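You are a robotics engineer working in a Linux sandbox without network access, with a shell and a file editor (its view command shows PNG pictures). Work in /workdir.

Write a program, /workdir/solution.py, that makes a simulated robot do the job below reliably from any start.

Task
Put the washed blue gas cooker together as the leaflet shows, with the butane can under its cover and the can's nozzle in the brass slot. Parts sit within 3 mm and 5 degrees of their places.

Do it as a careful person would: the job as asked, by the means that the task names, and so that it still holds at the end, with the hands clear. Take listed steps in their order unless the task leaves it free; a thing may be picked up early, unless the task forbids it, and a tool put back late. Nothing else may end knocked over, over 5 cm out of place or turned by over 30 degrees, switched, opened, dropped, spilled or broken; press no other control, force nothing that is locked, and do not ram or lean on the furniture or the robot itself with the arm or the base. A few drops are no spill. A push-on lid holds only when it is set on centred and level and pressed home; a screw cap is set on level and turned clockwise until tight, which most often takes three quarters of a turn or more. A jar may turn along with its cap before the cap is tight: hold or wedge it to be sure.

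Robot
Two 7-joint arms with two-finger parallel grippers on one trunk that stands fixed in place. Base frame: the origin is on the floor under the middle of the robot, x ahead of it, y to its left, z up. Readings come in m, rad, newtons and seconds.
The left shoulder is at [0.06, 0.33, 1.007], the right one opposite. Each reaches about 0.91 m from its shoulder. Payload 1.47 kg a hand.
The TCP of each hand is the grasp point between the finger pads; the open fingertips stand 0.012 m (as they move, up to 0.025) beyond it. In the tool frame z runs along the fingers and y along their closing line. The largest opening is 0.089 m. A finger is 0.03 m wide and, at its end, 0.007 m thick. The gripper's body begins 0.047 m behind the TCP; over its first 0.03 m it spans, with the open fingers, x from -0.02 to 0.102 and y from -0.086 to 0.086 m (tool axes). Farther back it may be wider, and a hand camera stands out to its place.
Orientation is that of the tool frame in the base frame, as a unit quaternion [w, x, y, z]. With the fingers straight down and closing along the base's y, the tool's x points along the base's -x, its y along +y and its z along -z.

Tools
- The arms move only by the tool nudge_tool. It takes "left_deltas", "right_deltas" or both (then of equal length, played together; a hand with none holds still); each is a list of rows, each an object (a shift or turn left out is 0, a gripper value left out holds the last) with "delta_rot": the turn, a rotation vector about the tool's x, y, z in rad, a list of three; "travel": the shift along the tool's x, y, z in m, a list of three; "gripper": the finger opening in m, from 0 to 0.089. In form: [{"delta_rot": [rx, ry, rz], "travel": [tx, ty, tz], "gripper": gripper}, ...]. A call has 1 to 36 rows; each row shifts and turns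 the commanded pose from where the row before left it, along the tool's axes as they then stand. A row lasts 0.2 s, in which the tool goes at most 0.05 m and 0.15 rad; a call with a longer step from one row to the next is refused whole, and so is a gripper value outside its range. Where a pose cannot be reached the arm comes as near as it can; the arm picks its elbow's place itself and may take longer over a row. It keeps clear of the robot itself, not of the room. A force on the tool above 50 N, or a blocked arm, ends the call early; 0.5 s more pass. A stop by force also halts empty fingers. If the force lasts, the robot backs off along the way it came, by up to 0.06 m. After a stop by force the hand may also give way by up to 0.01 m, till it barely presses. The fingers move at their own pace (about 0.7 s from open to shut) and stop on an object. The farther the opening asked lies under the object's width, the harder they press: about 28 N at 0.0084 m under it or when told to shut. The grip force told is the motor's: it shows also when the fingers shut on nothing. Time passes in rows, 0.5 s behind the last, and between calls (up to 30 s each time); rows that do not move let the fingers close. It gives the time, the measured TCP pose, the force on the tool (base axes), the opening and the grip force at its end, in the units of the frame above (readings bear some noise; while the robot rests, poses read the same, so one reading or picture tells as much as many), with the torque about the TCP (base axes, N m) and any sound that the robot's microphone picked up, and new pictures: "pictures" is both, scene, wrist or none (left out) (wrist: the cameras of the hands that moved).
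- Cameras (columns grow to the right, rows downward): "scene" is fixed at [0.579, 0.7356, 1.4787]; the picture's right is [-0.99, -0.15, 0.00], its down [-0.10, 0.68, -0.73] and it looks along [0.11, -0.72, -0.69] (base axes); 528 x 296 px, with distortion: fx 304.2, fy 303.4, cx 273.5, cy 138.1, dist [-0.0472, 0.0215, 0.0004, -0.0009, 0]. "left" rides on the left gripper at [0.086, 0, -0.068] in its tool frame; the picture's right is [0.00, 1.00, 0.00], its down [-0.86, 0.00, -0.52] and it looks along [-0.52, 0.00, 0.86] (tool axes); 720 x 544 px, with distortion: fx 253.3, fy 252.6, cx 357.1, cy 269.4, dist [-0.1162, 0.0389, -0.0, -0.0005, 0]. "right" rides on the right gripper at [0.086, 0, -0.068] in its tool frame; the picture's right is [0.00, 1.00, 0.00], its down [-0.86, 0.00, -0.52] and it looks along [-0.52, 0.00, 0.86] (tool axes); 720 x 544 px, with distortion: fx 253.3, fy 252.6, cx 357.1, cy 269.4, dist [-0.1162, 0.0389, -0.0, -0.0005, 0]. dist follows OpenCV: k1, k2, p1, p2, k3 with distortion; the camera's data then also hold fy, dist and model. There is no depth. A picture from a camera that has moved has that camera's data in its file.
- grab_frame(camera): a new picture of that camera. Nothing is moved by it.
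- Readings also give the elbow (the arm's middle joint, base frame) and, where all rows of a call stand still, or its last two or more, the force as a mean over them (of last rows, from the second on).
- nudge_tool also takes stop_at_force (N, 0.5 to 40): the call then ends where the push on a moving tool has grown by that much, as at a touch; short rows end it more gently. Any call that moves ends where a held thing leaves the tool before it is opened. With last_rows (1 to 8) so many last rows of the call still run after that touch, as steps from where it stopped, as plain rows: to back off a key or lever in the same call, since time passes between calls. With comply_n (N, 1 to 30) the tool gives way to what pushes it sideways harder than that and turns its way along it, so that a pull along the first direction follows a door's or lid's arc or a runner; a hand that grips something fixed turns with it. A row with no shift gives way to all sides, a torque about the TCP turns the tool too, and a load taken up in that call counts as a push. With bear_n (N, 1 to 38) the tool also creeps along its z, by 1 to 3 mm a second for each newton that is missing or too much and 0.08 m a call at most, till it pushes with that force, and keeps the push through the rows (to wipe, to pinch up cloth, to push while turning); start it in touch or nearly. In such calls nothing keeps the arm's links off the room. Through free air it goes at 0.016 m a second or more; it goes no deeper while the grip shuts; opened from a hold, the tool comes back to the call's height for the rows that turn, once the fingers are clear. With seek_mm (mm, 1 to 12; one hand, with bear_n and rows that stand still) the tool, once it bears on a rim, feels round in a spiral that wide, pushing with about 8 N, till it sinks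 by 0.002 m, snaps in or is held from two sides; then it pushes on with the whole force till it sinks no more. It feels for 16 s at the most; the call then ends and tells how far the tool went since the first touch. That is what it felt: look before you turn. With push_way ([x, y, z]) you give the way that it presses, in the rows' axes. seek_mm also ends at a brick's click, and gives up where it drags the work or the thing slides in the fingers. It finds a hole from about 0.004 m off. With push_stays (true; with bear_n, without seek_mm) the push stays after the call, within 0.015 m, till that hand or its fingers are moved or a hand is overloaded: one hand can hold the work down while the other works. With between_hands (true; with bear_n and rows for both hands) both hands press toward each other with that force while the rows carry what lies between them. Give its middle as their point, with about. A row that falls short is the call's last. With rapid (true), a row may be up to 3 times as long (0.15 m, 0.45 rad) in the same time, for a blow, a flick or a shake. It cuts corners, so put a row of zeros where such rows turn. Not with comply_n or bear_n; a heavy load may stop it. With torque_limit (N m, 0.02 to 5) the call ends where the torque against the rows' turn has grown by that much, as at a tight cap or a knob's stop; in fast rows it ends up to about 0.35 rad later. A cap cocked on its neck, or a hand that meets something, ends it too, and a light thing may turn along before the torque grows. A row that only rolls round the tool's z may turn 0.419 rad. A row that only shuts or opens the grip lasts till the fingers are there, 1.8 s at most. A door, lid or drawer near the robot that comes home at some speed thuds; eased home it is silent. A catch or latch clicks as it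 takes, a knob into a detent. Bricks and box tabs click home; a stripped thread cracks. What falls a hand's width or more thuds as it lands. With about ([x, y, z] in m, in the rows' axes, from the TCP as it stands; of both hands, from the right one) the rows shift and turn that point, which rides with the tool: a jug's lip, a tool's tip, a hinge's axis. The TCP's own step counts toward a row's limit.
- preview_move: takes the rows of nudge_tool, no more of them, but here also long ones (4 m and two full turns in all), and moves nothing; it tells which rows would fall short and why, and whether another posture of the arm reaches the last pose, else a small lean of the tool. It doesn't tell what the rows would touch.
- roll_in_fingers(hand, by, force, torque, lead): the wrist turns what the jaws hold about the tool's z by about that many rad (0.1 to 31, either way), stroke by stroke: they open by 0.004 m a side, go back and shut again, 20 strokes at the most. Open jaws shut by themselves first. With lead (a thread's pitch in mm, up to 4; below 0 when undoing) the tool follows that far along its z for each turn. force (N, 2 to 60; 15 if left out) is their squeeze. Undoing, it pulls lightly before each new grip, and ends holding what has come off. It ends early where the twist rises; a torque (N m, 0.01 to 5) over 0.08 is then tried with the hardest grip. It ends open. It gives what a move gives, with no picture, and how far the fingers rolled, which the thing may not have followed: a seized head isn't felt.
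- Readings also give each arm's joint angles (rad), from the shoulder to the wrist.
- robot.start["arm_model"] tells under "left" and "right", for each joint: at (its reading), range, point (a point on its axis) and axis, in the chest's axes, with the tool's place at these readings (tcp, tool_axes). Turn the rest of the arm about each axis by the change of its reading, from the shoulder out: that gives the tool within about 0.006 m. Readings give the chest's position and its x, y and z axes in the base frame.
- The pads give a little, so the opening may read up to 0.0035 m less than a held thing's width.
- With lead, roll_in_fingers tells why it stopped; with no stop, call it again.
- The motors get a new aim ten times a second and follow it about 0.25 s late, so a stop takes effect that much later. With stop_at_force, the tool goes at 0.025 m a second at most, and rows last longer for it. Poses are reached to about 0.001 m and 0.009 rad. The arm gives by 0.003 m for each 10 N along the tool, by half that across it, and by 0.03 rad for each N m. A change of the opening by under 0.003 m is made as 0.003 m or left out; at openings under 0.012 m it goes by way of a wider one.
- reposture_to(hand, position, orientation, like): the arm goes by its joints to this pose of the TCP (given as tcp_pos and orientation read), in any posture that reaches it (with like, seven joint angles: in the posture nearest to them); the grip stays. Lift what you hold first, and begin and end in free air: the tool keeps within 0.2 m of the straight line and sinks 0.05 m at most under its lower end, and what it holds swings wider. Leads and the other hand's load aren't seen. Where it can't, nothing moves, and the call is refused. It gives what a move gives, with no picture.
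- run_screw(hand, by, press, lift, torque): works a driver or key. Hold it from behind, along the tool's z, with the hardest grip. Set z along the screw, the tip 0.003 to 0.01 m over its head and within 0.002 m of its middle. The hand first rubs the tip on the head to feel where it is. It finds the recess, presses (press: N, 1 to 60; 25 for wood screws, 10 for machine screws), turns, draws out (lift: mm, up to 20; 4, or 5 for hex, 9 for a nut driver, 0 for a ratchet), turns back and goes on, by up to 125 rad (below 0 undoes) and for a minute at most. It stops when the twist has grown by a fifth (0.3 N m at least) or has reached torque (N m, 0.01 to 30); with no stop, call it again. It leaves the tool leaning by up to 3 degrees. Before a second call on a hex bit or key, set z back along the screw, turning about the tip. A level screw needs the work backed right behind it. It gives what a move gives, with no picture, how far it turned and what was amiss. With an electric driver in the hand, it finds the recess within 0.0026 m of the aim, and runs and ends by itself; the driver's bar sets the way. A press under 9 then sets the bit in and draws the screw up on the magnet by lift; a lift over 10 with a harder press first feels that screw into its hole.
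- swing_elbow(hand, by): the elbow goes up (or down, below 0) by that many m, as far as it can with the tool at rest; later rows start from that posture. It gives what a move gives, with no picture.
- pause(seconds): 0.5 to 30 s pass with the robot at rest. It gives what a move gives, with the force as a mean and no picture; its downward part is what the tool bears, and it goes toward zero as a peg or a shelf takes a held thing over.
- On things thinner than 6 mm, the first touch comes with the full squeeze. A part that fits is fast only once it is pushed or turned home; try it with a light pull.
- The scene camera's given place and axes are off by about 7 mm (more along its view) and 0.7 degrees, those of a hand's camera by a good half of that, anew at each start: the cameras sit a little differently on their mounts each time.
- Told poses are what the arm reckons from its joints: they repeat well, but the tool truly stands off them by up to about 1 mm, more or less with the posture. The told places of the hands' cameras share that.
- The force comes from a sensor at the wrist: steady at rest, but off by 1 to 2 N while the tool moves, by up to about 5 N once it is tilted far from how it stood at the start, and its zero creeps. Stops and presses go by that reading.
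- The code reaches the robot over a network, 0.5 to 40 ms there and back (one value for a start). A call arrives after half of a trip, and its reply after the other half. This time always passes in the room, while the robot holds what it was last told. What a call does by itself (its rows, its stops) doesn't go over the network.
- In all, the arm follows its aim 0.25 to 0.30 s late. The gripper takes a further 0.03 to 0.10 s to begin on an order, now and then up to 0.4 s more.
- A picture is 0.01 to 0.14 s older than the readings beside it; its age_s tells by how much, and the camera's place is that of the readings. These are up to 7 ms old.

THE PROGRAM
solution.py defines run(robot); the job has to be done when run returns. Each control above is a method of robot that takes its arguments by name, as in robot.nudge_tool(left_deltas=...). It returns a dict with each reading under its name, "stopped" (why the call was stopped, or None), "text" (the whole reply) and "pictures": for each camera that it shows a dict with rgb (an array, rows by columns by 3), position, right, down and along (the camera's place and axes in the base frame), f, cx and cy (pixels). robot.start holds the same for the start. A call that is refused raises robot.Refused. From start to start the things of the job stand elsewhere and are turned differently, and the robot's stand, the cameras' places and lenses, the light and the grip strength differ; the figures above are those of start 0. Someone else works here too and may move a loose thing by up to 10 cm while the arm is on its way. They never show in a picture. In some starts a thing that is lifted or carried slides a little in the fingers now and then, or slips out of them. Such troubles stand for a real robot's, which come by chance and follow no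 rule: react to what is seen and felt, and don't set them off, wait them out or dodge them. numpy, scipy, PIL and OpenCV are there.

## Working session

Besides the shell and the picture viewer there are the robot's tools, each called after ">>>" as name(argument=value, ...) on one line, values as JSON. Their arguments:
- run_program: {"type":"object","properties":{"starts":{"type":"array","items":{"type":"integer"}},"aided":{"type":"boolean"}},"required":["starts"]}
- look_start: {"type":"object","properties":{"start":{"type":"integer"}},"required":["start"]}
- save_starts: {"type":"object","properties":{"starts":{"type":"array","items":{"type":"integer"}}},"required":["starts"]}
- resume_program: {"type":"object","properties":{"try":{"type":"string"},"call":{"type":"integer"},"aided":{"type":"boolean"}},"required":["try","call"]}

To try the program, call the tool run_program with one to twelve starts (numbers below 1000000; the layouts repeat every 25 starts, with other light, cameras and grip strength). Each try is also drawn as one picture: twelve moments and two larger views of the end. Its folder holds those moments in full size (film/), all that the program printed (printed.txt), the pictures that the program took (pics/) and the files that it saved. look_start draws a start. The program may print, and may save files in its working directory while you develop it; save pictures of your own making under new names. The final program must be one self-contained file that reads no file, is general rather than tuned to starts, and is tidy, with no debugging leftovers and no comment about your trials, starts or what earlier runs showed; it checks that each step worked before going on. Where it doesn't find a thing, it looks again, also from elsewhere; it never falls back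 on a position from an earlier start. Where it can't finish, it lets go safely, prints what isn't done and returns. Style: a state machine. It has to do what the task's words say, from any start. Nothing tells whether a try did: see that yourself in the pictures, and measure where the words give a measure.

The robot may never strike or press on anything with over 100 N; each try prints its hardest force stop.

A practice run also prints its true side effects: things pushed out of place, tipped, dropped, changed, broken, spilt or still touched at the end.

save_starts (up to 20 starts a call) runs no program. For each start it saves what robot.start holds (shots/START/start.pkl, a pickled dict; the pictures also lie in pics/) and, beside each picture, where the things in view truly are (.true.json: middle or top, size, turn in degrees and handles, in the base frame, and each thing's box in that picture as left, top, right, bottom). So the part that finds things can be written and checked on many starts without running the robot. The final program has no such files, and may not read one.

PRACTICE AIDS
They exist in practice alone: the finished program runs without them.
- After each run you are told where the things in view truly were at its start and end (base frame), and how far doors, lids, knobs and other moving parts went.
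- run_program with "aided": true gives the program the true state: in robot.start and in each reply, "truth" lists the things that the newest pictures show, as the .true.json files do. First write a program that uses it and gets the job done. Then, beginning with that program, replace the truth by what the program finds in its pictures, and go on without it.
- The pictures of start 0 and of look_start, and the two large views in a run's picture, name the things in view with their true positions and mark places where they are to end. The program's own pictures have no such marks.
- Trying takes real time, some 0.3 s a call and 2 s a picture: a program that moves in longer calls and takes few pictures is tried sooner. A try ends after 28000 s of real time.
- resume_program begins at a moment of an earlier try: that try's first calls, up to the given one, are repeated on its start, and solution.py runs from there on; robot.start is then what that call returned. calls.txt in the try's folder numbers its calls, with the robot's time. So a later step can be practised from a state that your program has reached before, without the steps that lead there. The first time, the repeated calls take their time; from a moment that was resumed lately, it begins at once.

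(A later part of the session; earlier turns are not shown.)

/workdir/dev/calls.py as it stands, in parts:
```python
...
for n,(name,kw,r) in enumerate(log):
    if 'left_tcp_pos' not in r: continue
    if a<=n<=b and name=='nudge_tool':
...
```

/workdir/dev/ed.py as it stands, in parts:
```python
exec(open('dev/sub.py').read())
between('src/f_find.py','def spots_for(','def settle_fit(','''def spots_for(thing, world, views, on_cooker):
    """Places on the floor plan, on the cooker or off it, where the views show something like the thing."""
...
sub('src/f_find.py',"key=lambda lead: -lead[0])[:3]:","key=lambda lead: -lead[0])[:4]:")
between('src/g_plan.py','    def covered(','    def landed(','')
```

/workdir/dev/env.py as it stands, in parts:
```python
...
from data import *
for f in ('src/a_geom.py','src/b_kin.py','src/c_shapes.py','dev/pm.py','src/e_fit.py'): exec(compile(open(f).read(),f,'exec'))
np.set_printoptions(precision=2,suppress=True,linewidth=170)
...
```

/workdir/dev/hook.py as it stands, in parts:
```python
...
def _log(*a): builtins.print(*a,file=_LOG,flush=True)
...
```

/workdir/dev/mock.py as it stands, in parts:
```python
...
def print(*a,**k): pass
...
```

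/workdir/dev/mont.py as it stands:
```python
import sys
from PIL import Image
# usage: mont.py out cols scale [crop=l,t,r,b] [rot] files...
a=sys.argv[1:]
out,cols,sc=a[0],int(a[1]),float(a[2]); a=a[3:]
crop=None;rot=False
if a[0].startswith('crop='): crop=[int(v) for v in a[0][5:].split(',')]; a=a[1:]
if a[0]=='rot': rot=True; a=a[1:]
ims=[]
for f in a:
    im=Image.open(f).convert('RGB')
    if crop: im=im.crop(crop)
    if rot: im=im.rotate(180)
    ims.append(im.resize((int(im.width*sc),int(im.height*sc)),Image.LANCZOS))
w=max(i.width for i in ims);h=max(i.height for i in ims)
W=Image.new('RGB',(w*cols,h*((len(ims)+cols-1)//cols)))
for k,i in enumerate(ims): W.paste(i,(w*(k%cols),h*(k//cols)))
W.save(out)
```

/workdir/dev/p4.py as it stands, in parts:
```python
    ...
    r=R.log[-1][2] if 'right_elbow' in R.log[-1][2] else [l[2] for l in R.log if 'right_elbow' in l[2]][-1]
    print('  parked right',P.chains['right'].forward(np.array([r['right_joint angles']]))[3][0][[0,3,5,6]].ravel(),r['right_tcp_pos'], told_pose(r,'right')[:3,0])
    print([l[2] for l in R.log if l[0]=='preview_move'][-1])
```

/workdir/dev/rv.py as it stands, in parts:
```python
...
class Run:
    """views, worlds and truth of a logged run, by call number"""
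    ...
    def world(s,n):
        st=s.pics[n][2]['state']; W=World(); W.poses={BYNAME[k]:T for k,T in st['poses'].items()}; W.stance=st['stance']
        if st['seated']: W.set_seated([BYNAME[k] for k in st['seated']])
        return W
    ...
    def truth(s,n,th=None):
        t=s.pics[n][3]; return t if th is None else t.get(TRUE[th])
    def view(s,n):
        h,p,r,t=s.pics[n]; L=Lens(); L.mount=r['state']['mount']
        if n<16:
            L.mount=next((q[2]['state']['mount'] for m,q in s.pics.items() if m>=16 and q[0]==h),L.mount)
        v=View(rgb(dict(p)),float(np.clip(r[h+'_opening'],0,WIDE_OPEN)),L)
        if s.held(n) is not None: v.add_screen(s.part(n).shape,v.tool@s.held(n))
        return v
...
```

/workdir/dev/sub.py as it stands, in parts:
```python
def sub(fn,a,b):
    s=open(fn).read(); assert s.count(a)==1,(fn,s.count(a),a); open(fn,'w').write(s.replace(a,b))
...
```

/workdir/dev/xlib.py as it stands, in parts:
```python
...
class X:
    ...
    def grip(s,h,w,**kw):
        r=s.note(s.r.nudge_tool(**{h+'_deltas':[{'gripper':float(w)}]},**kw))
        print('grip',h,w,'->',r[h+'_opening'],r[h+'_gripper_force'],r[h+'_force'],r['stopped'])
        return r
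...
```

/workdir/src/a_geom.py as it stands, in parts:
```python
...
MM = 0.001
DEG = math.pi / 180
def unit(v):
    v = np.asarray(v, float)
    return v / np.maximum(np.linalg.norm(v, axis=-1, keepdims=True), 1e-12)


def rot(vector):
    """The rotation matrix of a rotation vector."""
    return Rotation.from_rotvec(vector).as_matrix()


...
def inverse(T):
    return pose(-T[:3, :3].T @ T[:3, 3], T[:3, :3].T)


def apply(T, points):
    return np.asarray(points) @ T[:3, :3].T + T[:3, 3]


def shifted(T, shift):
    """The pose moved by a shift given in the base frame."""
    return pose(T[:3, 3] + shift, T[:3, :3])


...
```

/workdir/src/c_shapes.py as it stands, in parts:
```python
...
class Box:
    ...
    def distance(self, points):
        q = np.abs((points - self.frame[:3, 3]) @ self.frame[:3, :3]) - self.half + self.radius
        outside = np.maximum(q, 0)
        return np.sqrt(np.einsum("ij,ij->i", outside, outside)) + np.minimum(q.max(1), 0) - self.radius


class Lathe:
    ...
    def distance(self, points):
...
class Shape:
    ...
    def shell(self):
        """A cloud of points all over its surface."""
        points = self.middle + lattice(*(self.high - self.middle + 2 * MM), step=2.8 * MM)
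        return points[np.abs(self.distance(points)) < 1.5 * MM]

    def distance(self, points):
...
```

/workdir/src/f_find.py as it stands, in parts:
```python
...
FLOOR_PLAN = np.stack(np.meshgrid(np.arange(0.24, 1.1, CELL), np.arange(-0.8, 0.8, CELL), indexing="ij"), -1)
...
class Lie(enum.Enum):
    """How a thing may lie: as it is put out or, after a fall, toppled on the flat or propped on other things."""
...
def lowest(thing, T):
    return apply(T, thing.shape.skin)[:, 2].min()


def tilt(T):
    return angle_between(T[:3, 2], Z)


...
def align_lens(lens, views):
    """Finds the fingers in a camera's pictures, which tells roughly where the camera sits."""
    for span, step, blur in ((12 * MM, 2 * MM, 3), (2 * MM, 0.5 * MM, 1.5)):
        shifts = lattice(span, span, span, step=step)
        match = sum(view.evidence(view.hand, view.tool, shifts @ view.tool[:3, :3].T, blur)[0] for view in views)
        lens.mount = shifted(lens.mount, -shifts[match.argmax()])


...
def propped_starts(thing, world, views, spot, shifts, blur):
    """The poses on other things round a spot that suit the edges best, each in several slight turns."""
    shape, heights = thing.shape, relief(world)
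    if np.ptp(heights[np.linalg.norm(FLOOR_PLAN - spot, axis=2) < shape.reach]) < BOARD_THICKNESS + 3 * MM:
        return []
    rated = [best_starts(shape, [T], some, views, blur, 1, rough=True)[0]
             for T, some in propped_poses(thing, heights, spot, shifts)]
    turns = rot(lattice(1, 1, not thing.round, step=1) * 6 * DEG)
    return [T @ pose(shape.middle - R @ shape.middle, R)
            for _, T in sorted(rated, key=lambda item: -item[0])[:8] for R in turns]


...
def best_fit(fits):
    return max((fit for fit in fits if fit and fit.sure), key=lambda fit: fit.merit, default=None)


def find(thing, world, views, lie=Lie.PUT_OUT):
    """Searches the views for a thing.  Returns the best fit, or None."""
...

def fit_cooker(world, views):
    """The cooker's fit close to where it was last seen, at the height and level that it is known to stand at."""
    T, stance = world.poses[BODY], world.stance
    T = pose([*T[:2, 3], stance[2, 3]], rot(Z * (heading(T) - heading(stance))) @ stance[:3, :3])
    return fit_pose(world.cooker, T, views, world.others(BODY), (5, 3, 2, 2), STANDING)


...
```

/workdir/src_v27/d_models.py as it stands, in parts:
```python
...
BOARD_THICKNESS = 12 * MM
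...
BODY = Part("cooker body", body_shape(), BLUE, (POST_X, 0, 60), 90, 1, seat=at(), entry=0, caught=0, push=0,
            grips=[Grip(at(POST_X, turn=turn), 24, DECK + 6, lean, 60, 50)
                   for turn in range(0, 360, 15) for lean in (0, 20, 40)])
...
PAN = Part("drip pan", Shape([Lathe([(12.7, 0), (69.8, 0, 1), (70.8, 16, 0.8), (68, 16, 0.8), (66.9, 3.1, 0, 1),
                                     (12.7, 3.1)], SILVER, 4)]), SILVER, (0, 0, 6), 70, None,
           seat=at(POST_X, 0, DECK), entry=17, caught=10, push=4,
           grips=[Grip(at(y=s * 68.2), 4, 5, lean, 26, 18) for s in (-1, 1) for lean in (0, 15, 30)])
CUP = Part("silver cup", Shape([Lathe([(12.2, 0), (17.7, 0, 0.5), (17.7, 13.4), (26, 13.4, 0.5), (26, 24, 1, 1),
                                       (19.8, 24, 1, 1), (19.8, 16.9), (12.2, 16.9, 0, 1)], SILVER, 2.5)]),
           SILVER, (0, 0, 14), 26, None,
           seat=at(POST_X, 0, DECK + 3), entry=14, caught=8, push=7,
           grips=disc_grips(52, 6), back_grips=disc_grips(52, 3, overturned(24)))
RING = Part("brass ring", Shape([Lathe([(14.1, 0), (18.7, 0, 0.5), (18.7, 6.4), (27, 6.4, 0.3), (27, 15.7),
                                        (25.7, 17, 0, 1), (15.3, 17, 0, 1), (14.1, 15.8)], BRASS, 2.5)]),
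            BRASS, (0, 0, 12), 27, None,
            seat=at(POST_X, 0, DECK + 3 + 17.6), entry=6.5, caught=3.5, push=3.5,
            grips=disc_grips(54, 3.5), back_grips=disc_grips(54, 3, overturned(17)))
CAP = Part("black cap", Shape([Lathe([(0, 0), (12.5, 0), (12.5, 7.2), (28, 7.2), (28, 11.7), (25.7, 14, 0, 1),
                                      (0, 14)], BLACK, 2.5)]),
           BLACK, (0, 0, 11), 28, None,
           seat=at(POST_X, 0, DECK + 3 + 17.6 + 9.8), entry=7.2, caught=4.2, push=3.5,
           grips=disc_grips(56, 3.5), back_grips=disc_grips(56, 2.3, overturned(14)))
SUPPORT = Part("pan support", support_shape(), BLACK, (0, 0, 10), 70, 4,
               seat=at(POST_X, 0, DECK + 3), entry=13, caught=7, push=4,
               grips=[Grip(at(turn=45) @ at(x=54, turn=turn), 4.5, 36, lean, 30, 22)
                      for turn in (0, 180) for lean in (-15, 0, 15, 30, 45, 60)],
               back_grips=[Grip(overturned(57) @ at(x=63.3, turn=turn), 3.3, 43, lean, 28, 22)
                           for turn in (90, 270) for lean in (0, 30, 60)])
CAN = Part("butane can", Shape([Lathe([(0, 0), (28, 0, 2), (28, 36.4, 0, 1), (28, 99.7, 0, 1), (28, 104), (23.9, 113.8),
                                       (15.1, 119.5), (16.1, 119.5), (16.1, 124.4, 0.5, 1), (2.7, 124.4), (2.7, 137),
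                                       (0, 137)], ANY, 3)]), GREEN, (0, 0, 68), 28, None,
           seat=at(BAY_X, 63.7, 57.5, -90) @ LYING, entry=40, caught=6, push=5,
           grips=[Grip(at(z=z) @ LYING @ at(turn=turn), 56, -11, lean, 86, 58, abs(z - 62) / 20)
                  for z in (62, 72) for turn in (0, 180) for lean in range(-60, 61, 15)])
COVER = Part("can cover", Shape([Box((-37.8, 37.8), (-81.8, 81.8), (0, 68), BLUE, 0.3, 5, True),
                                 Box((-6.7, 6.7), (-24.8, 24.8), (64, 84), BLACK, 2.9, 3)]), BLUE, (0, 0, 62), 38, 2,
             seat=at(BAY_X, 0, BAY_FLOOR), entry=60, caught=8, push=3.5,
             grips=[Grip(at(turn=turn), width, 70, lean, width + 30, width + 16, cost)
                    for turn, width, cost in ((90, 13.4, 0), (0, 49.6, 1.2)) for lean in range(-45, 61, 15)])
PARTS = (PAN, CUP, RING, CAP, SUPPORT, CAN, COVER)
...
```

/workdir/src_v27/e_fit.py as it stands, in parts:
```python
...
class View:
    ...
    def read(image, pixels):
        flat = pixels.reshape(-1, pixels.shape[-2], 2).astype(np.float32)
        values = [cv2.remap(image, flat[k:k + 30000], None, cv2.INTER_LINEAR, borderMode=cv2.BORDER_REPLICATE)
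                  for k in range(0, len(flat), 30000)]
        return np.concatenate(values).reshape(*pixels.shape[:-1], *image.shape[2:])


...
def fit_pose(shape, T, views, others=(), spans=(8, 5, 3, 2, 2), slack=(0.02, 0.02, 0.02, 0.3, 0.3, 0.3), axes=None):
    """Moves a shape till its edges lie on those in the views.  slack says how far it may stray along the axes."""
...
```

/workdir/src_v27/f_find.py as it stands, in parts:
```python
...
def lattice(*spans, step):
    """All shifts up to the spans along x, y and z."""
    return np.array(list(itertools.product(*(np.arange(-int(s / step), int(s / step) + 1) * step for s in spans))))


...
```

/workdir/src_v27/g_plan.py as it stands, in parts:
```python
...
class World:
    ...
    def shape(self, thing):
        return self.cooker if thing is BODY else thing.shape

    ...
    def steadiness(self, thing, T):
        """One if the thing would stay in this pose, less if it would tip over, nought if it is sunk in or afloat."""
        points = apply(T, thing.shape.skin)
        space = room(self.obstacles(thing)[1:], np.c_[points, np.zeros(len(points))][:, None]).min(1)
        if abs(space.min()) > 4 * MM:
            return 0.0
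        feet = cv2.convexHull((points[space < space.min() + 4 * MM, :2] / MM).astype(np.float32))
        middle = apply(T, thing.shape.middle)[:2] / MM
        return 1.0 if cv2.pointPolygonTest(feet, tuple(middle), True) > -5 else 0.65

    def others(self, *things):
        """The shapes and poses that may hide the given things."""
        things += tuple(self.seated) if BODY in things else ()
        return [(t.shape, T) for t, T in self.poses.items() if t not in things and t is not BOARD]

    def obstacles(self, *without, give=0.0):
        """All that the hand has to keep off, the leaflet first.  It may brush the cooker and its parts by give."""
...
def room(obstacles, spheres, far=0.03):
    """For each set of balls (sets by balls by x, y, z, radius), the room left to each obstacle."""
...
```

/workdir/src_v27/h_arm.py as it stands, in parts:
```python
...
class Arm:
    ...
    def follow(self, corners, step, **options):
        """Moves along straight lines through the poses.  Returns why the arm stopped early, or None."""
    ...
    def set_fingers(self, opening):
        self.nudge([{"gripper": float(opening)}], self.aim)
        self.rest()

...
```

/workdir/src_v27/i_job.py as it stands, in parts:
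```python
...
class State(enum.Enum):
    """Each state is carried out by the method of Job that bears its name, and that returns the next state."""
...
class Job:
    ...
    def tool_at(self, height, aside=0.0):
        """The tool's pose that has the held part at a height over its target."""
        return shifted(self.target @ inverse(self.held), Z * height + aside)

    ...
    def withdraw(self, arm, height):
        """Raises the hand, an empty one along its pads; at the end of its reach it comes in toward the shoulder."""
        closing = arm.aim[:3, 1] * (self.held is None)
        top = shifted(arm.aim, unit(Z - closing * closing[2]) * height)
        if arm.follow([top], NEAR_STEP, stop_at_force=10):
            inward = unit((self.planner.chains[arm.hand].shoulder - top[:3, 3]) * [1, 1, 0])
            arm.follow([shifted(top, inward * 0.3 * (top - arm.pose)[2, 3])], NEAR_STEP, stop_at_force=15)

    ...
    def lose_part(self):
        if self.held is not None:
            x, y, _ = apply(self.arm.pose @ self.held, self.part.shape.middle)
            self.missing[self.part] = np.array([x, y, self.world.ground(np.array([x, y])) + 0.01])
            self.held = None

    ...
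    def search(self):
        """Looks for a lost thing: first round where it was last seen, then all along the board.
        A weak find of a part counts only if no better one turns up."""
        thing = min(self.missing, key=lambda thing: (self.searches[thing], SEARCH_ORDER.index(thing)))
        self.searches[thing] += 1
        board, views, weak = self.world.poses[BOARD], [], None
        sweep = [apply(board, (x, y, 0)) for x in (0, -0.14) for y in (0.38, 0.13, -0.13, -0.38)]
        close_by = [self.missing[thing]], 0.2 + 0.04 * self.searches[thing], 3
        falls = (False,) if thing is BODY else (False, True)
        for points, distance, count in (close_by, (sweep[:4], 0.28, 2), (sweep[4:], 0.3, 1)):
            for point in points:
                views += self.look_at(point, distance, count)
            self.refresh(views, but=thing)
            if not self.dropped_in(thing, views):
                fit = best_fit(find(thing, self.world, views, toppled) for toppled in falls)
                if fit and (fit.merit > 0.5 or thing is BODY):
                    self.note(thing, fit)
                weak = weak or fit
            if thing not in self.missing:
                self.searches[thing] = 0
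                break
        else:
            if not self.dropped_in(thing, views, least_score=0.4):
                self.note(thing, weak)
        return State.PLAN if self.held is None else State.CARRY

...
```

```bash
cd /workdir && python - <<'EOF'
exec(open('dev/sub.py').read())
sub('src/f_find.py','''def fit_cooker(''','''def find_fallen(part, world, views):
    """Searches the views for a part however it lies: on the flat and, unless that is convincing, on other things."""
    flat = best_fit(find(part, world, views, lie) for lie in (Lie.PUT_OUT, Lie.TOPPLED))
    return flat if flat and flat.merit > 0.6 else best_fit([flat, find(part, world, views, Lie.PROPPED)])


def fit_cooker(''')
sub('src/i_job.py','''        falls = (False,) if thing is BODY else (False, True)
''','')
sub('src/i_job.py','''fit = best_fit(find(thing, self.world, views, toppled) for toppled in falls)''','''fit = (find if thing is BODY else find_fallen)(thing, self.world, views)''')
EOF
cat > dev/x_askew.py <<'EOF'

# ---- practice rig: sets parts down askew on the cooker, and then forgets where they are
_insert0 = Job.insert
_done = set()
def _insert(self):
    arm, part = self.arm, self.part
    seed = int(abs(arm.robot.start['left_tcp_pos'][0] * 1e4 + arm.robot.start['right_tcp_pos'][1] * 1e5)) + int(arm.robot.start['pictures']['left']['f'] * 100)
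    chosen = np.random.default_rng(seed).choice(4, 2, replace=False)
    chosen = [(PAN, SUPPORT, CAN, COVER)[k] for k in chosen] + [(CUP, RING, CAP)[seed % 3]]
    if part in _done or part not in chosen or self.task.spot is not None:
        return _insert0(self)
    _done.add(part)
    rng = np.random.default_rng(seed + PARTS.index(part))
    way = unit((self.origin - self.target)[:3, 3] * [1, 1, 0])
    way = rot(Z * rng.uniform(-0.5, 0.5)) @ way * (rng.uniform(0.02, 0.09) if part.shape.reach < 0.05 else rng.uniform(0.04, 0.14))
    top = self.world.poses[BODY][2, 3] + (0.14 if SUPPORT in self.world.seated else 0.115) - lowest(part, self.target)
    arm.follow([self.tool_at(top), self.tool_at(top, way)], 0.01, stop_at_force=8)
    arm.follow([self.tool_at(-0.09, way)], 0.004, stop_at_force=3)
    arm.follow([shifted(arm.pose, Z * 0.006)], 0.004)
    _log('   RIG let go', part.name, way / MM, 'at', apply(arm.pose @ self.held, part.shape.middle) / MM)
    self.lose_part()
    arm.set_fingers(self.task.grip.wide)
    self.withdraw(arm, 0.08)
    return State.RECOVER
Job.insert = _insert
EOF
dev/build.sh dev/x_askew.py
```

```text
(no output)
```

>>> run_program(starts=[3000,3001,3002,3003,3004,3005], aided=true)

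```text
start 3000: the program ran to its end; ended at 1429 s after 602 calls; force stops 0; side effects: stove2 cup is still touched; picture: runs/043_start3000/film.png
truly, at the start (base frame, m): blue cooker body middle [0.69, -0.009, 0.793], turned -91.0 degrees; round drip pan middle [0.779, 0.223, 0.76], turned -91.0 degrees; black pan support middle [0.763, -0.246, 0.78], turned -91.0 degrees; silver burner cup middle [0.53, 0.054, 0.76], turned 78.0 degrees; brass flame ring middle [0.729, 0.388, 0.76], turned 160.0 degrees; black burner cap middle [0.644, 0.36, 0.759], turned 81.0 degrees; green butane can middle [0.631, -0.209, 0.82], turned 39.0 degrees; blue can cover middle [0.633, -0.368, 0.794], turned 84.0 degrees; yellow prep board middle [0.699, -0.01, 0.746], turned -91.0 degrees
truly, at the end (base frame, m): blue cooker body middle [0.69, -0.01, 0.793], turned -91.0 degrees; round drip pan middle [0.699, 0.031, 0.826], turned -117.0 degrees; black pan support middle [0.763, -0.246, 0.78], turned -91.0 degrees; silver burner cup middle [0.177, -0.005, 0.068], turned 29.0 degrees; brass flame ring middle [0.729, 0.388, 0.76], turned 160.0 degrees; black burner cap middle [0.644, 0.36, 0.759], turned 81.0 degrees; green butane can middle [0.631, -0.209, 0.82], turned 39.0 degrees; blue can cover middle [0.633, -0.368, 0.794], turned 84.0 degrees
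Not done: silver cup, brass ring, black cap, pan support, butane can, can cover

start 3001: the program ran to its end; ended at 912 s after 484 calls; force stops 0; side effects: none; picture: runs/043_start3001/film.png
truly, at the start (base frame, m): blue cooker body middle [0.739, 0.117, 0.793], turned 2.0 degrees; round drip pan middle [0.785, 0.325, 0.76], turned -90.0 degrees; black pan support middle [0.754, -0.119, 0.78], turned -81.0 degrees; silver burner cup middle [0.53, 0.398, 0.761], turned -80.0 degrees; brass flame ring middle [0.71, 0.511, 0.76], turned 140.0 degrees; black burner cap middle [0.594, 0.546, 0.75], turned 154.0 degrees; green butane can middle [0.584, -0.117, 0.82], turned 101.0 degrees; blue can cover middle [0.721, -0.316, 0.794], turned 162.0 degrees; yellow prep board middle [0.71, 0.09, 0.746], turned -90.0 degrees
truly, at the end (base frame, m): blue cooker body middle [0.672, 0.117, 0.793], turned -1.0 degrees; round drip pan middle [0.63, 0.126, 0.826], turned -115.0 degrees; black pan support middle [0.63, 0.128, 0.849], turned -1.0 degrees; silver burner cup middle [0.63, 0.126, 0.833], turned 116.0 degrees; brass flame ring middle [0.63, 0.126, 0.847], turned 94.0 degrees; black burner cap middle [0.631, 0.126, 0.857], turned 103.0 degrees; blue can cover middle [0.761, 0.125, 0.82], turned 179.0 degrees
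The cooker is put together.

start 3002: the program ran to its end; ended at 789 s after 439 calls; force stops 0; side effects: none; picture: runs/043_start3002/film.png
truly, at the start (base frame, m): blue cooker body middle [0.552, -0.058, 0.793], turned -6.0 degrees; round drip pan middle [0.662, 0.179, 0.76], turned -77.0 degrees; black pan support middle [0.68, -0.295, 0.78], turned -90.0 degrees; silver burner cup middle [0.451, 0.155, 0.764], turned -57.0 degrees; brass flame ring middle [0.603, 0.335, 0.76], turned -176.0 degrees; black burner cap middle [0.513, 0.245, 0.759], turned -57.0 degrees; green butane can middle [0.507, -0.305, 0.82], turned 13.0 degrees; blue can cover middle [0.603, -0.465, 0.794], turned 3.0 degrees; yellow prep board middle [0.61, -0.06, 0.746], turned -90.0 degrees
truly, at the end (base frame, m): blue cooker body middle [0.553, -0.057, 0.793], turned -6.0 degrees; round drip pan middle [0.512, -0.044, 0.826], turned -105.0 degrees; black pan support middle [0.513, -0.045, 0.849], turned -96.0 degrees; silver burner cup middle [0.513, -0.044, 0.833], turned -67.0 degrees; brass flame ring middle [0.513, -0.044, 0.847], turned 96.0 degrees; black burner cap middle [0.513, -0.044, 0.857], turned -92.0 degrees; green butane can middle [0.642, -0.062, 0.81], turned -6.0 degrees; blue can cover middle [0.642, -0.059, 0.82], turned -6.0 degrees
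The cooker is put together.

start 3003: the program ran to its end; ended at 1022 s after 548 calls; force stops 0; side effects: none; picture: runs/043_start3003/film.png
truly, at the start (base frame, m): blue cooker body middle [0.593, -0.021, 0.793], turned -91.0 degrees; round drip pan middle [0.68, 0.213, 0.76], turned -91.0 degrees; black pan support middle [0.67, -0.257, 0.78], turned -91.0 degrees; silver burner cup middle [0.449, 0.167, 0.764], turned 79.0 degrees; brass flame ring middle [0.533, 0.317, 0.76], turned 89.0 degrees; black burner cap middle [0.524, 0.431, 0.754], turned -127.0 degrees; green butane can middle [0.452, -0.246, 0.82], turned 77.0 degrees; blue can cover middle [0.578, -0.391, 0.794], turned -91.0 degrees; yellow prep board middle [0.602, -0.021, 0.746], turned -91.0 degrees
truly, at the end (base frame, m): blue cooker body middle [0.593, -0.021, 0.793], turned -91.0 degrees; round drip pan middle [0.603, 0.021, 0.826], turned -113.0 degrees; black pan support middle [0.67, -0.257, 0.78], turned -91.0 degrees; silver burner cup middle [0.603, 0.02, 0.833], turned 70.0 degrees; brass flame ring middle [0.6, 0.063, 0.84], turned 59.0 degrees; black burner cap middle [0.524, 0.431, 0.754], turned -127.0 degrees; green butane can middle [0.452, -0.246, 0.82], turned 77.0 degrees; blue can cover middle [0.578, -0.391, 0.794], turned -91.0 degrees; yellow prep board middle [0.602, -0.021, 0.746], turned -91.0 degrees; gas cooker leaflet middle [0.927, -0.023, 0.873], turned -87.0 degrees
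Not done: brass ring, black cap, pan support, butane can, can cover

start 3004: the program ran to its end; ended at 1707 s after 717 calls; force stops 0; side effects: none; picture: runs/043_start3004/film.png
truly, at the start (base frame, m): blue cooker body middle [0.679, 0.008, 0.793], turned 88.0 degrees; round drip pan middle [0.785, 0.225, 0.76], turned -90.0 degrees; black pan support middle [0.78, -0.245, 0.78], turned -90.0 degrees; silver burner cup middle [0.553, 0.358, 0.764], turned -176.0 degrees; brass flame ring middle [0.661, 0.264, 0.76], turned -87.0 degrees; black burner cap middle [0.653, 0.383, 0.759], turned 30.0 degrees; green butane can middle [0.665, -0.187, 0.82], turned 12.0 degrees; blue can cover middle [0.69, -0.42, 0.794], turned 150.0 degrees
truly, at the end (base frame, m): blue cooker body middle [0.679, 0.008, 0.793], turned 88.0 degrees; round drip pan middle [0.686, 0.003, 0.837], turned -108.0 degrees; black pan support middle [0.78, -0.245, 0.78], turned -90.0 degrees; silver burner cup middle [0.553, 0.358, 0.764], turned -176.0 degrees; brass flame ring middle [0.661, 0.264, 0.76], turned -87.0 degrees; black burner cap middle [0.653, 0.383, 0.759], turned 30.0 degrees; green butane can middle [0.665, -0.187, 0.82], turned 12.0 degrees; blue can cover middle [0.69, -0.42, 0.794], turned 150.0 degrees; yellow prep board middle [0.71, -0.01, 0.746], turned -90.0 degrees; gas cooker leaflet middle [1.03, 0.055, 0.873], turned -94.0 degrees
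Not done: drip pan, silver cup, brass ring, black cap, pan support, butane can, can cover

start 3005: the program ran to its end; ended at 1693 s after 810 calls; force stops 0; side effects: none; picture: runs/043_start3005/film.png
truly, at the start (base frame, m): blue cooker body middle [0.651, -0.11, 0.793], turned -90.0 degrees; round drip pan middle [0.735, 0.125, 0.76], turned -90.0 degrees; black pan support middle [0.742, -0.343, 0.78], turned 81.0 degrees; silver burner cup middle [0.503, -0.081, 0.764], turned 83.0 degrees; brass flame ring middle [0.538, 0.154, 0.76], turned -102.0 degrees; black burner cap middle [0.719, 0.27, 0.759], turned -65.0 degrees; green butane can middle [0.503, -0.165, 0.82], turned -9.0 degrees; blue can cover middle [0.567, -0.46, 0.794], turned -142.0 degrees; yellow prep board middle [0.66, -0.11, 0.746], turned -90.0 degrees
truly, at the end (base frame, m): blue cooker body middle [0.651, -0.11, 0.793], turned -90.0 degrees; round drip pan middle [0.659, -0.068, 0.826], turned -108.0 degrees; black pan support middle [0.659, -0.066, 0.849], turned -179.0 degrees; silver burner cup middle [0.66, -0.068, 0.833], turned 48.0 degrees; brass flame ring middle [0.66, -0.067, 0.847], turned -131.0 degrees; black burner cap middle [0.659, -0.067, 0.857], turned -91.0 degrees; green butane can middle [0.655, -0.198, 0.81], turned 90.0 degrees; blue can cover middle [0.636, -0.385, 0.793], turned 83.0 degrees; yellow prep board middle [0.66, -0.11, 0.746], turned -90.0 degrees
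Not done: can cover
```

```bash
cd /workdir && for s in 3003 3004 3005; do echo == $s; awk '/RIG let go/{n=NR} {a[NR]=$0} END{for(i=n;i<=NR&&i<n+42;i++)print substr(a[i],1,150)}' runs/043_start$s/dev.log | grep -v "hop $"; done
```

```text
== 3003
   RIG let go brass ring [-1.8 39.   0. ] at [601.5  59.4 859.4]
Setback in INSERT: 'NoneType' object is not subscriptable.
#97 RECOVER
#103 PLAN
#103 SEARCH
   seating brass ring einf m0.18 s452 off[-1.9  0.1 -0. ] err[  2.9 -40.8   7. ] yaw0.0 tilt0.1/42
   find brass ring (<Lie.PUT_OUT: 0>,) None
   find brass ring (<Lie.TOPPLED: 1>,) None
   find brass ring (<Lie.PROPPED: 2>,) None
   seating brass ring einf m0.19 s1056 off[-1.3  1.  -0. ] err[  3.8 -41.4   7. ] yaw0.0 tilt0.1/42
   find brass ring (<Lie.PUT_OUT: 0>,) None
   find brass ring (<Lie.TOPPLED: 1>,) None
   find brass ring (<Lie.PROPPED: 2>,) None
   seating brass ring einf m0.18 s1152 off[-1.3  0.5 -0. ] err[  3.4 -41.4   7. ] yaw0.0 tilt0.1/42
   find brass ring (<Lie.PUT_OUT: 0>,) None
   find brass ring (<Lie.TOPPLED: 1>,) None
   find brass ring (<Lie.PROPPED: 2>,) None
   seating brass ring einf m0.18 s1152 off[-1.3  0.5 -0. ] err[  3.4 -41.4   7. ] yaw0.0 tilt0.1/42
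#185 PLAN
#185 SEARCH
   seating brass ring einf m0.17 s456 off[ 0.4  0.1 -0. ] err[  2.9 -43.1   7. ] yaw0.0 tilt0.1/42
   find brass ring (<Lie.PUT_OUT: 0>,) None
   find brass ring (<Lie.TOPPLED: 1>,) None
   find brass ring (<Lie.PROPPED: 2>,) None
== 3004
   RIG let go drip pan [19.1 37.1  0. ] at [687.    2.1 847.4]
Setback in INSERT: 'NoneType' object is not subscriptable.
#40 RECOVER
#46 PLAN
#46 SEARCH
   seating drip pan einf m0.08 s551 off[ 1.1 -0.2  0. ] err[-19.8 -37.3 -10.7] yaw0.0 tilt0.0/12
   find drip pan (<Lie.PUT_OUT: 0>,) m0.41 s580 at[687.5   1.1 818.9] err[  0.4  -1.6 -10.1] yaw0.0 tilt2.0/12
   find drip pan (<Lie.TOPPLED: 1>,) m0.41 s580 at[687.5   1.1 818.9] err[  0.4  -1.6 -10.1] yaw0.0 tilt2.0/12
   find drip pan (<Lie.PROPPED: 2>,) m0.40 s579 at[685.4   1.1 829. ] err[-1.5 -0.2 -0.2] yaw0.0 tilt12.4/12
   seating drip pan einf m0.08 s1332 off[ 0.6 -0.7 -0. ] err[-19.3 -37.8 -10.7] yaw0.0 tilt0.0/12
   find drip pan (<Lie.PUT_OUT: 0>,) m0.41 s774 at[687.4   1.3 819.7] err[ 0.2 -1.4 -9.3] yaw0.0 tilt2.7/12
   find drip pan (<Lie.TOPPLED: 1>,) m0.41 s774 at[687.4   1.3 819.7] err[ 0.2 -1.4 -9.3] yaw0.0 tilt2.7/12
   find drip pan (<Lie.PROPPED: 2>,) m0.43 s762 at[685.6   1.1 828.9] err[-1.4 -0.2 -0.3] yaw0.0 tilt12.4/12
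   seating drip pan einf m0.08 s1732 off[ 0.8 -0.6 -0. ] err[-19.3 -37.6 -10.7] yaw0.0 tilt0.0/12
   find drip pan (<Lie.PUT_OUT: 0>,) m0.41 s774 at[687.4   1.3 819.7] err[ 0.2 -1.4 -9.3] yaw0.0 tilt2.7/12
   find drip pan (<Lie.TOPPLED: 1>,) m0.41 s774 at[687.4   1.3 819.7] err[ 0.2 -1.4 -9.3] yaw0.0 tilt2.7/12
   find drip pan (<Lie.PROPPED: 2>,) m0.43 s762 at[685.6   1.1 828.9] err[-1.4 -0.2 -0.3] yaw0.0 tilt12.4/12
   seating drip pan einf m0.08 s1732 off[ 0.8 -0.6 -0. ] err[-19.3 -37.6 -10.7] yaw0.0 tilt0.0/12
#131 PLAN
#131 APPROACH drip pan left cost0.3 lean2 spot=False
   find drip pan (<Lie.PUT_OUT: 0>,) None
   refind drip pan None
#137 PLAN
#137 SEARCH
   seating drip pan einf m0.08 s552 off[ 4.2 -2.9 -0. ] err[-17.  -34.3 -10.7] yaw0.0 tilt0.0/12
   find drip pan (<Lie.PUT_OUT: 0>,) m0.39 s581 at[686.8   1.6 818.2] err[ -0.2  -1.4 -10.8] yaw0.0 tilt0.0/12
   find drip pan (<Lie.TOPPLED: 1>,) m0.39 s581 at[686.8   1.6 818.2] err[ -0.2  -1.4 -10.8] yaw0.0 tilt0.0/12
   find drip pan (<Lie.PROPPED: 2>,) m0.44 s581 at[689.6  -0.9 818.2] err[  2.6  -3.9 -10.8] yaw0.0 tilt0.0/12
== 3005
   RIG let go can cover [-19.  -50.4   0. ] at [ 641.3 -247.1  882.6]
Setback in INSERT: 'NoneType' object is not subscriptable.
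#361 RECOVER
#367 PLAN
#367 SEARCH
   seating can cover einf m0.12 s430 off[ 1.7 -0.2 -0. ] err[ 23.9 186.3  27.5] yaw6.6 tilt0.0/153
   find can cover (<Lie.PUT_OUT: 0>,) None
   find can cover (<Lie.TOPPLED: 1>,) None
   find can cover (<Lie.PROPPED: 2>,) None
   seating can cover einf m0.13 s1034 off[ 1.2  0.9 -0. ] err[ 24.9 186.8  27.5] yaw8.3 tilt0.0/153
   find can cover (<Lie.PUT_OUT: 0>,) None
   find can cover (<Lie.TOPPLED: 1>,) None
   find can cover (<Lie.PROPPED: 2>,) None
   seating can cover einf m0.13 s1178 off[ 1.4  0.6 -0. ] err[ 24.7 186.6  27.5] yaw8.4 tilt0.0/153
   find can cover (<Lie.PUT_OUT: 0>,) None
   find can cover (<Lie.TOPPLED: 1>,) None
   find can cover (<Lie.PROPPED: 2>,) None
   seating can cover einf m0.13 s1178 off[ 1.4  0.6 -0. ] err[ 24.7 186.6  27.5] yaw8.4 tilt0.0/153
#454 PLAN
#454 SEARCH
   seating can cover einf m0.17 s448 off[ 0.7 -1.2 -0. ] err[ 22.8 187.2  27.5] yaw6.6 tilt0.0/153
   find can cover (<Lie.PUT_OUT: 0>,) None
   find can cover (<Lie.TOPPLED: 1>,) None
   find can cover (<Lie.PROPPED: 2>,) None
```

```bash
cd /workdir && grep -A9 "RIG let go" runs/043_start300[012]/dev.log | grep -E "RIG|find|seating" | cut -c14-190; python dev/mont.py v/a.png 4 0.5 $(ls runs/043_start3003/pics/*.png | tail -22 | head -4) $(ls runs/043_start3004/pics/*.png | sed -n 16,19p) $(ls runs/043_start3005/pics/*.png | tail -22 | head -4)
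```

```text
t3001/dev.log:   RIG let go drip pan [99.8 86.3  0. ] at [729.7 212.4 832.3]
t3001/dev.log-   seating drip pan einf m0.12 s514 off[-0.1 -0.8  0. ] err[-100.3  -87.7   -0.2] yaw0.0 tilt0.1/0
t3001/dev.log-   find drip pan (<Lie.PUT_OUT: 0>,) None
t3001/dev.log-   find drip pan (<Lie.TOPPLED: 1>,) None
t3001/dev.log:   RIG let go black cap [ 5.  72.8  0. ] at [634.7 199.9 847.3]
t3001/dev.log-   seating black cap einf m0.17 s301 off[-3.1 -1.   0. ] err[ -13.  -129.    96.3] yaw0.0 tilt0.1/0
t3001/dev.log-   find black cap (<Lie.PUT_OUT: 0>,) m0.76 s279 at[639.5 255.  751.8] err[-0.5  0.  -0.2] yaw0.0 tilt0.0/0
t3001/dev.log-   find black cap (<Lie.TOPPLED: 1>,) m0.76 s279 at[639.5 255.  751.8] err[-0.5  0.  -0.2] yaw0.0 tilt0.0/0
t3001/dev.log:   RIG let go pan support [ 17.3 -57.2   0. ] at [646.9  69.2 897.6]
t3001/dev.log-   seating pan support einf m0.14 s973 off[ 2.2 -2.3  0. ] err[  2.6 185.7  33.7] yaw2.0 tilt0.1/94
t3002/dev.log:   RIG let go drip pan [49.7 67.5  0. ] at [560.3  20.2 845.2]
t3002/dev.log-   seating drip pan einf m0.04 s532 off[0.2 1.9 0. ] err[-53.1 -66.8   0. ] yaw0.0 tilt2.0/0
t3002/dev.log:   RIG let go brass ring [30.7 72.4  0. ] at [540.7  24.8 850.6]
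t3002/dev.log-   seating brass ring einf m0.22 s469 off[ 1.2  2.7 -0. ] err[-34.9 -74.7  11.3] yaw0.0 tilt2.0/35
t3002/dev.log:   RIG let go pan support [  32.  -120.5    0. ] at [ 541.5 -166.5  866.3]
t3002/dev.log-   seating pan support einf m0.12 s777 off[ 0.3 -0.8 -0. ] err[-26.6 121.   29.8] yaw34.2 tilt2.0/52
t3002/dev.log-   find pan support (<Lie.PUT_OUT: 0>,) None
```

View /workdir/v/a.png

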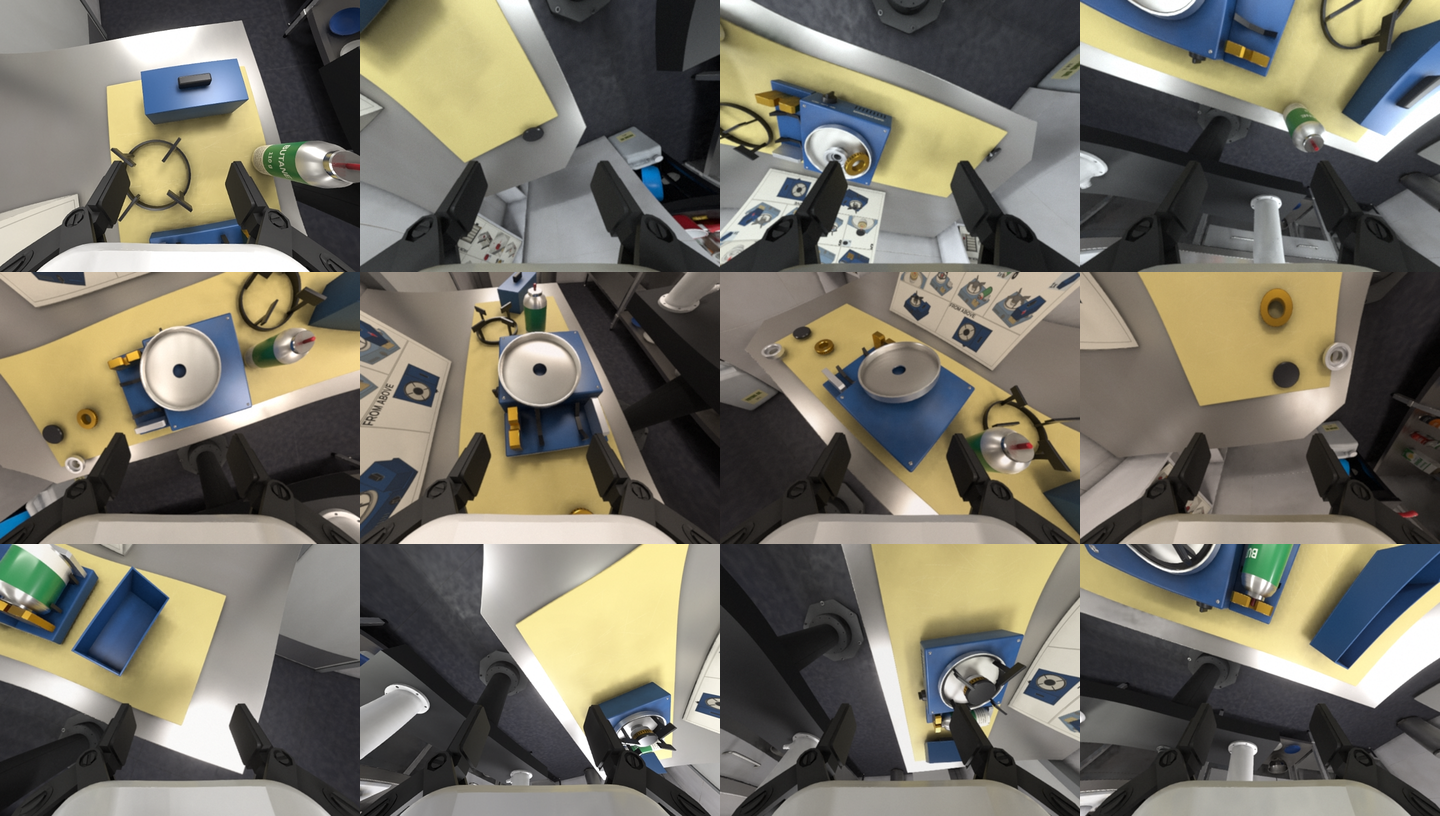

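```bash
cd /workdir && cat > dev/ask.py <<'EOF'
exec(open('dev/rv.py').read())
def cases(d):
    """(part, calls of the close-by views, world, truth) for each search of a logged run that follows the rig or a slip"""
    R=Run(d); out=[]; seen=set()
    for k,(n,st,_) in enumerate(R.marks):
        if st=='SEARCH' and R.marks[k-2][1]=='RECOVER':
            ns=[m for m in R.pics if m>n][:3]; part=R.part(ns[0]); tr=next((R.truth(m,part) for m in ns if R.truth(m,part)),None)
            out.append((R,part,ns,tr))
    return out
def show(th,T,tr): return '%s t%d'%(((apply(T,th.shape.middle)-tr['centre'])/MM).round(),round(tilt(T)/DEG))
if __name__=='__main__' and sys.argv[0].endswith('ask.py'):
    R,part,ns,tr=cases(sys.argv[1])[int(sys.argv[2])]
    W=R.world(ns[-1]); vs=[R.view(n) for n in ns]; print(part.name,ns,tr['centre'],tr['tilt'])
    _l=lead_at; _s=settle_fit
    def lead_at(thing,world,views,spot,lie):
        r=_l(thing,world,views,spot,lie)
        if r[0]: print('  ',lie.name,((spot-tr['centre'][:2])/MM).round(),'%.2f'%r[0],[show(thing,T,tr) for T in r[2][-3:]])
        return r
    def settle_fit(thing,world,T,views):
        f=_s(thing,world,T,views)
        if np.linalg.norm(apply(T,thing.shape.middle)-tr['centre'])<0.02:
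            g=fit_pose(thing.shape,T,views,world.others(thing),slack=(0.02,0.02,0.004,0.15,0.15,0.3))
            print('     settle',show(thing,T,tr),'free %.2f'%g.merit,show(thing,g.pose,tr),'->',f and ('m%.2f sc%.2f'%(f.merit,f.score),show(thing,f.pose,tr),world.steadiness(thing,f.pose)))
        return f
    for lie in [Lie[a] for a in sys.argv[3:]]: find(part,W,vs,lie)
EOF
(python dev/ask.py runs/043_start3003 -1 PUT_OUT PROPPED > /tmp/a.txt 2>&1 &  python dev/ask.py runs/043_start3004 0 PROPPED > /tmp/b.txt 2>&1; wait; cat /tmp/a.txt /tmp/b.txt)
```

```text
brass ring [106, 109, 115] [0.6, 0.063, 0.84] 42
   PUT_OUT [0. 1.] 11.25 ['[0. 1. 0.] t45', '[ 1.  1. -2.] t30', '[0. 1. 0.] t30']
   PUT_OUT [ -84. -199.] 3.50 ['[ -75. -181.  -37.] t60', '[ -98. -192.  -31.] t45', '[ -81. -179.  -31.] t60']
     settle [ 0.  1. -6.] t0 free 0.24 [ 0.  1. -6.] t11 -> ('m0.13 sc0.25', '[-1.  2.  5.] t10', 0.65)
     settle [0. 1. 0.] t45 free 0.47 [0. 1. 0.] t42 -> ('m0.13 sc0.26', '[1. 2. 6.] t43', 0.65)
     settle [ 1.  1. -2.] t30 free 0.33 [ 1.  2. -0.] t35 -> ('m0.30 sc0.36', '[1. 2. 2.] t36', 1.0)
     settle [0. 1. 0.] t30 free 0.37 [0. 2. 1.] t35 -> ('m0.28 sc0.34', '[0. 2. 2.] t36', 1.0)
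   PROPPED [0. 1.] 12.67 ['[ 1.  1. -1.] t39', '[ 1.  1. -1.] t39', '[ 0.  1. -0.] t36']
   PROPPED [ -84. -199.] 3.82 ['[-101. -183.  -61.] t99', '[-101. -183.  -65.] t96', '[-101. -181.  -61.] t99']
     settle [ 1.  1. -1.] t39 free 0.46 [0. 1. 0.] t42 -> ('m0.13 sc0.25', '[1. 2. 6.] t43', 0.65)
     settle [ 1.  1. -1.] t39 free 0.48 [0. 1. 0.] t41 -> ('m0.13 sc0.25', '[0. 2. 6.] t43', 0.65)
     settle [ 0.  1. -0.] t36 free 0.47 [0. 1. 0.] t42 -> ('m0.13 sc0.26', '[0. 2. 6.] t43', 0.65)
drip pan [49, 55, 61] [0.687, 0.003, 0.837] 12
   PROPPED [-127. -543.] 1.76 ['[ -96. -554.  -27.] t111', '[ -87. -561.  -33.] t99', '[ -77. -568.  -32.] t90']
   PROPPED [-191.  309.] 2.42 ['[-199.  281.  -23.] t90', '[-217.  293.  -33.] t99', '[-199.  284.  -20.] t84']
   PROPPED [  61. -275.] 4.66 ['[  97. -245.  -79.] t174', '[  97. -230.  -65.] t164', '[  94. -245.  -79.] t172']
   PROPPED [ 141. -347.] 2.83 ['[ 138. -374.  -65.] t21', '[ 135. -371.  -65.] t22', '[ 141. -374.  -65.] t22']
   PROPPED [ 161. -239.] 2.70 ['[ 107. -239.  -76.] t172', '[ 110. -233.  -79.] t174', '[ 107. -230.  -65.] t164']
   PROPPED [-7. -3.] 11.25 ['[-1.  0.  1.] t11', '[-1.  0. -0.] t11', '[-1.  0. -0.] t9']
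   PROPPED [ 65. -59.] 5.95 ['[ 11.  -5. -13.] t6', '[12. -5. -1.] t11', '[ 11.  -5. -16.] t8']
   PROPPED [37. 81.] 2.45 ['[69. 58. 48.] t84', '[-14.  29.   2.] t129', '[59. 39. 49.] t105']
   PROPPED [-71.  81.] 2.49 ['[-117.   56.  -21.] t105', '[-111.   56.  -21.] t111', '[-127.   60.  -20.] t84']
     settle [-1.  0.  1.] t11 free 0.64 [-2. -0. -0.] t12 -> ('m0.39 sc0.66', '[-1. -0. -1.] t12', 0.65)
     settle [-1.  0. -0.] t11 free 0.67 [-2. -0.  0.] t12 -> ('m0.40 sc0.68', '[-2. -0. -0.] t12', 0.65)
     settle [-1.  0. -0.] t9 free 0.62 [-1. -1. -1.] t10 -> ('m0.34 sc0.58', '[-1. -1. -2.] t10', 0.65)
     settle [ 11.  -5. -13.] t6 free 0.31 [  7.  -3. -11.] t3 -> ('m0.26 sc0.27', '[  6.  -4. -11.] t0', 1.0)
     settle [12. -5. -1.] t11 free 0.29 [ 8. -3. -1.] t11 -> ('m0.19 sc0.35', '[ 6. -3.  1.] t12', 0.65)
     settle [ 11.  -5. -16.] t8 free 0.33 [  7.  -4. -15.] t7 -> ('m0.28 sc0.29', '[  5.  -4. -11.] t0', 1.0)
```

```bash
cd /workdir && python - <<'EOF'
exec(open('dev/sub.py').read())
sub('src/c_shapes.py','''        """A cloud of points all over its surface."""
        points = self.middle + lattice(*(self.high - self.middle + 2 * MM), step=2.8 * MM)
        return points[np.abs(self.distance(points)) < 1.5 * MM]
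''','''        """A cloud of points all over its faces, close under their surface."""
        points = self.middle + lattice(*(self.high - self.middle), step=2.8 * MM)
        return points[np.abs(self.distance(points) + 1.5 * MM) < 1.5 * MM]
''')
sub('src/g_plan.py','''        points = apply(T, thing.shape.skin)
        space = room(self.obstacles(thing)[1:], np.c_''','''        points = apply(T, np.vstack([thing.shape.skin, thing.shape.shell]))
        space = room(self.obstacles(thing)[1:], np.c_''')
sub('src/f_find.py','''    if np.ptp(heights[np.linalg.norm(FLOOR_PLAN - spot, axis=2) < shape.reach]) < BOARD_THICKNESS + 3 * MM:
        return []
''','')
EOF
cat > dev/ask2.py <<'EOF'
exec(open('dev/ask.py').read())
R,part,ns,tr=cases('runs/043_start3003')[-1]
W=R.world(ns[-1]); vs=[R.view(n) for n in ns]
r=lead_at(part,W,vs,np.array(tr['centre'][:2]),Lie.PROPPED)
g=fit_pose(part.shape,r[2][0],vs,W.others(part),slack=(0.02,0.02,0.004,0.15,0.15,0.3))
pts=apply(g.pose,part.shape.skin); ob=W.obstacles(part)[1:]
sp=room(ob,np.c_[pts,np.zeros(len(pts))][:,None]); print(sp.min(0)/MM,[t.name for t in W.poses])
for k in range(len(ob)):
    if sp[:,k].min()<0: print(k,apply(inverse(ob[k].pose),pts[sp[:,k].argmin()])/MM)
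print(R.truth(ns[0],CUP)['centre'],apply(W.poses[CUP],CUP.shape.middle),R.truth(ns[0],PAN)['centre'],apply(W.poses[PAN],PAN.shape.middle))
EOF
(python dev/ask2.py > /tmp/a.txt 2>&1 &  python dev/ask.py runs/043_start3005 -1 PROPPED > /tmp/b.txt 2>&1; wait; cat /tmp/a.txt /tmp/b.txt); grep -l SLIP runs/*/dev.log | wc -l
```

```text
[30.    30.     2.808 30.    30.    30.    30.    -1.218  0.217] ['board', 'cooker body', 'can cover', 'butane can', 'pan support', 'black cap', 'drip pan', 'silver cup']
7 [-25.863  63.706  10.137]
[0.603, 0.02, 0.833] [0.603 0.02  0.833] [0.603, 0.021, 0.826] [0.604 0.02  0.826]
can cover [370, 377, 380] [0.636, -0.385, 0.793] 153
   PROPPED [ 68. -19.] 5.98 ['[29. -5. -3.] t150', '[8. 7. 9.] t60', '[29. -5. -3.] t149']
   PROPPED [-56.  -3.] 7.68 ['[-2. -1. -3.] t149', '[-2. -1. -3.] t150', '[-2. -4. -6.] t155']
   PROPPED [200. 197.] 4.12 ['[250. 212.  -8.] t159', '[256. 212.  -5.] t165', '[256. 212. -11.] t171']
   PROPPED [-12. 217.] 4.06 ['[  9. 252.  62.] t96', '[  9. 255.  62.] t90', '[ 12. 252.  62.] t90']
   PROPPED [ 52. 217.] 4.08 ['[ 10. 252.  65.] t96', '[ 10. 252.  65.] t90', '[ 10. 249.  65.] t84']
     settle [-2. -1. -3.] t149 free 0.75 [ 0. -1. -2.] t152 -> ('m0.59 sc0.80', '[ 0. -0. -1.] t152', 1.0)
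     settle [-2. -1. -3.] t150 free 0.75 [ 0. -1. -2.] t152 -> ('m0.58 sc0.78', '[-0.  0. -1.] t152', 1.0)
     settle [-2. -4. -6.] t155 free 0.79 [ 0. -1. -3.] t153 -> ('m0.60 sc0.82', '[ 0. -0. -2.] t152', 1.0)
24
```

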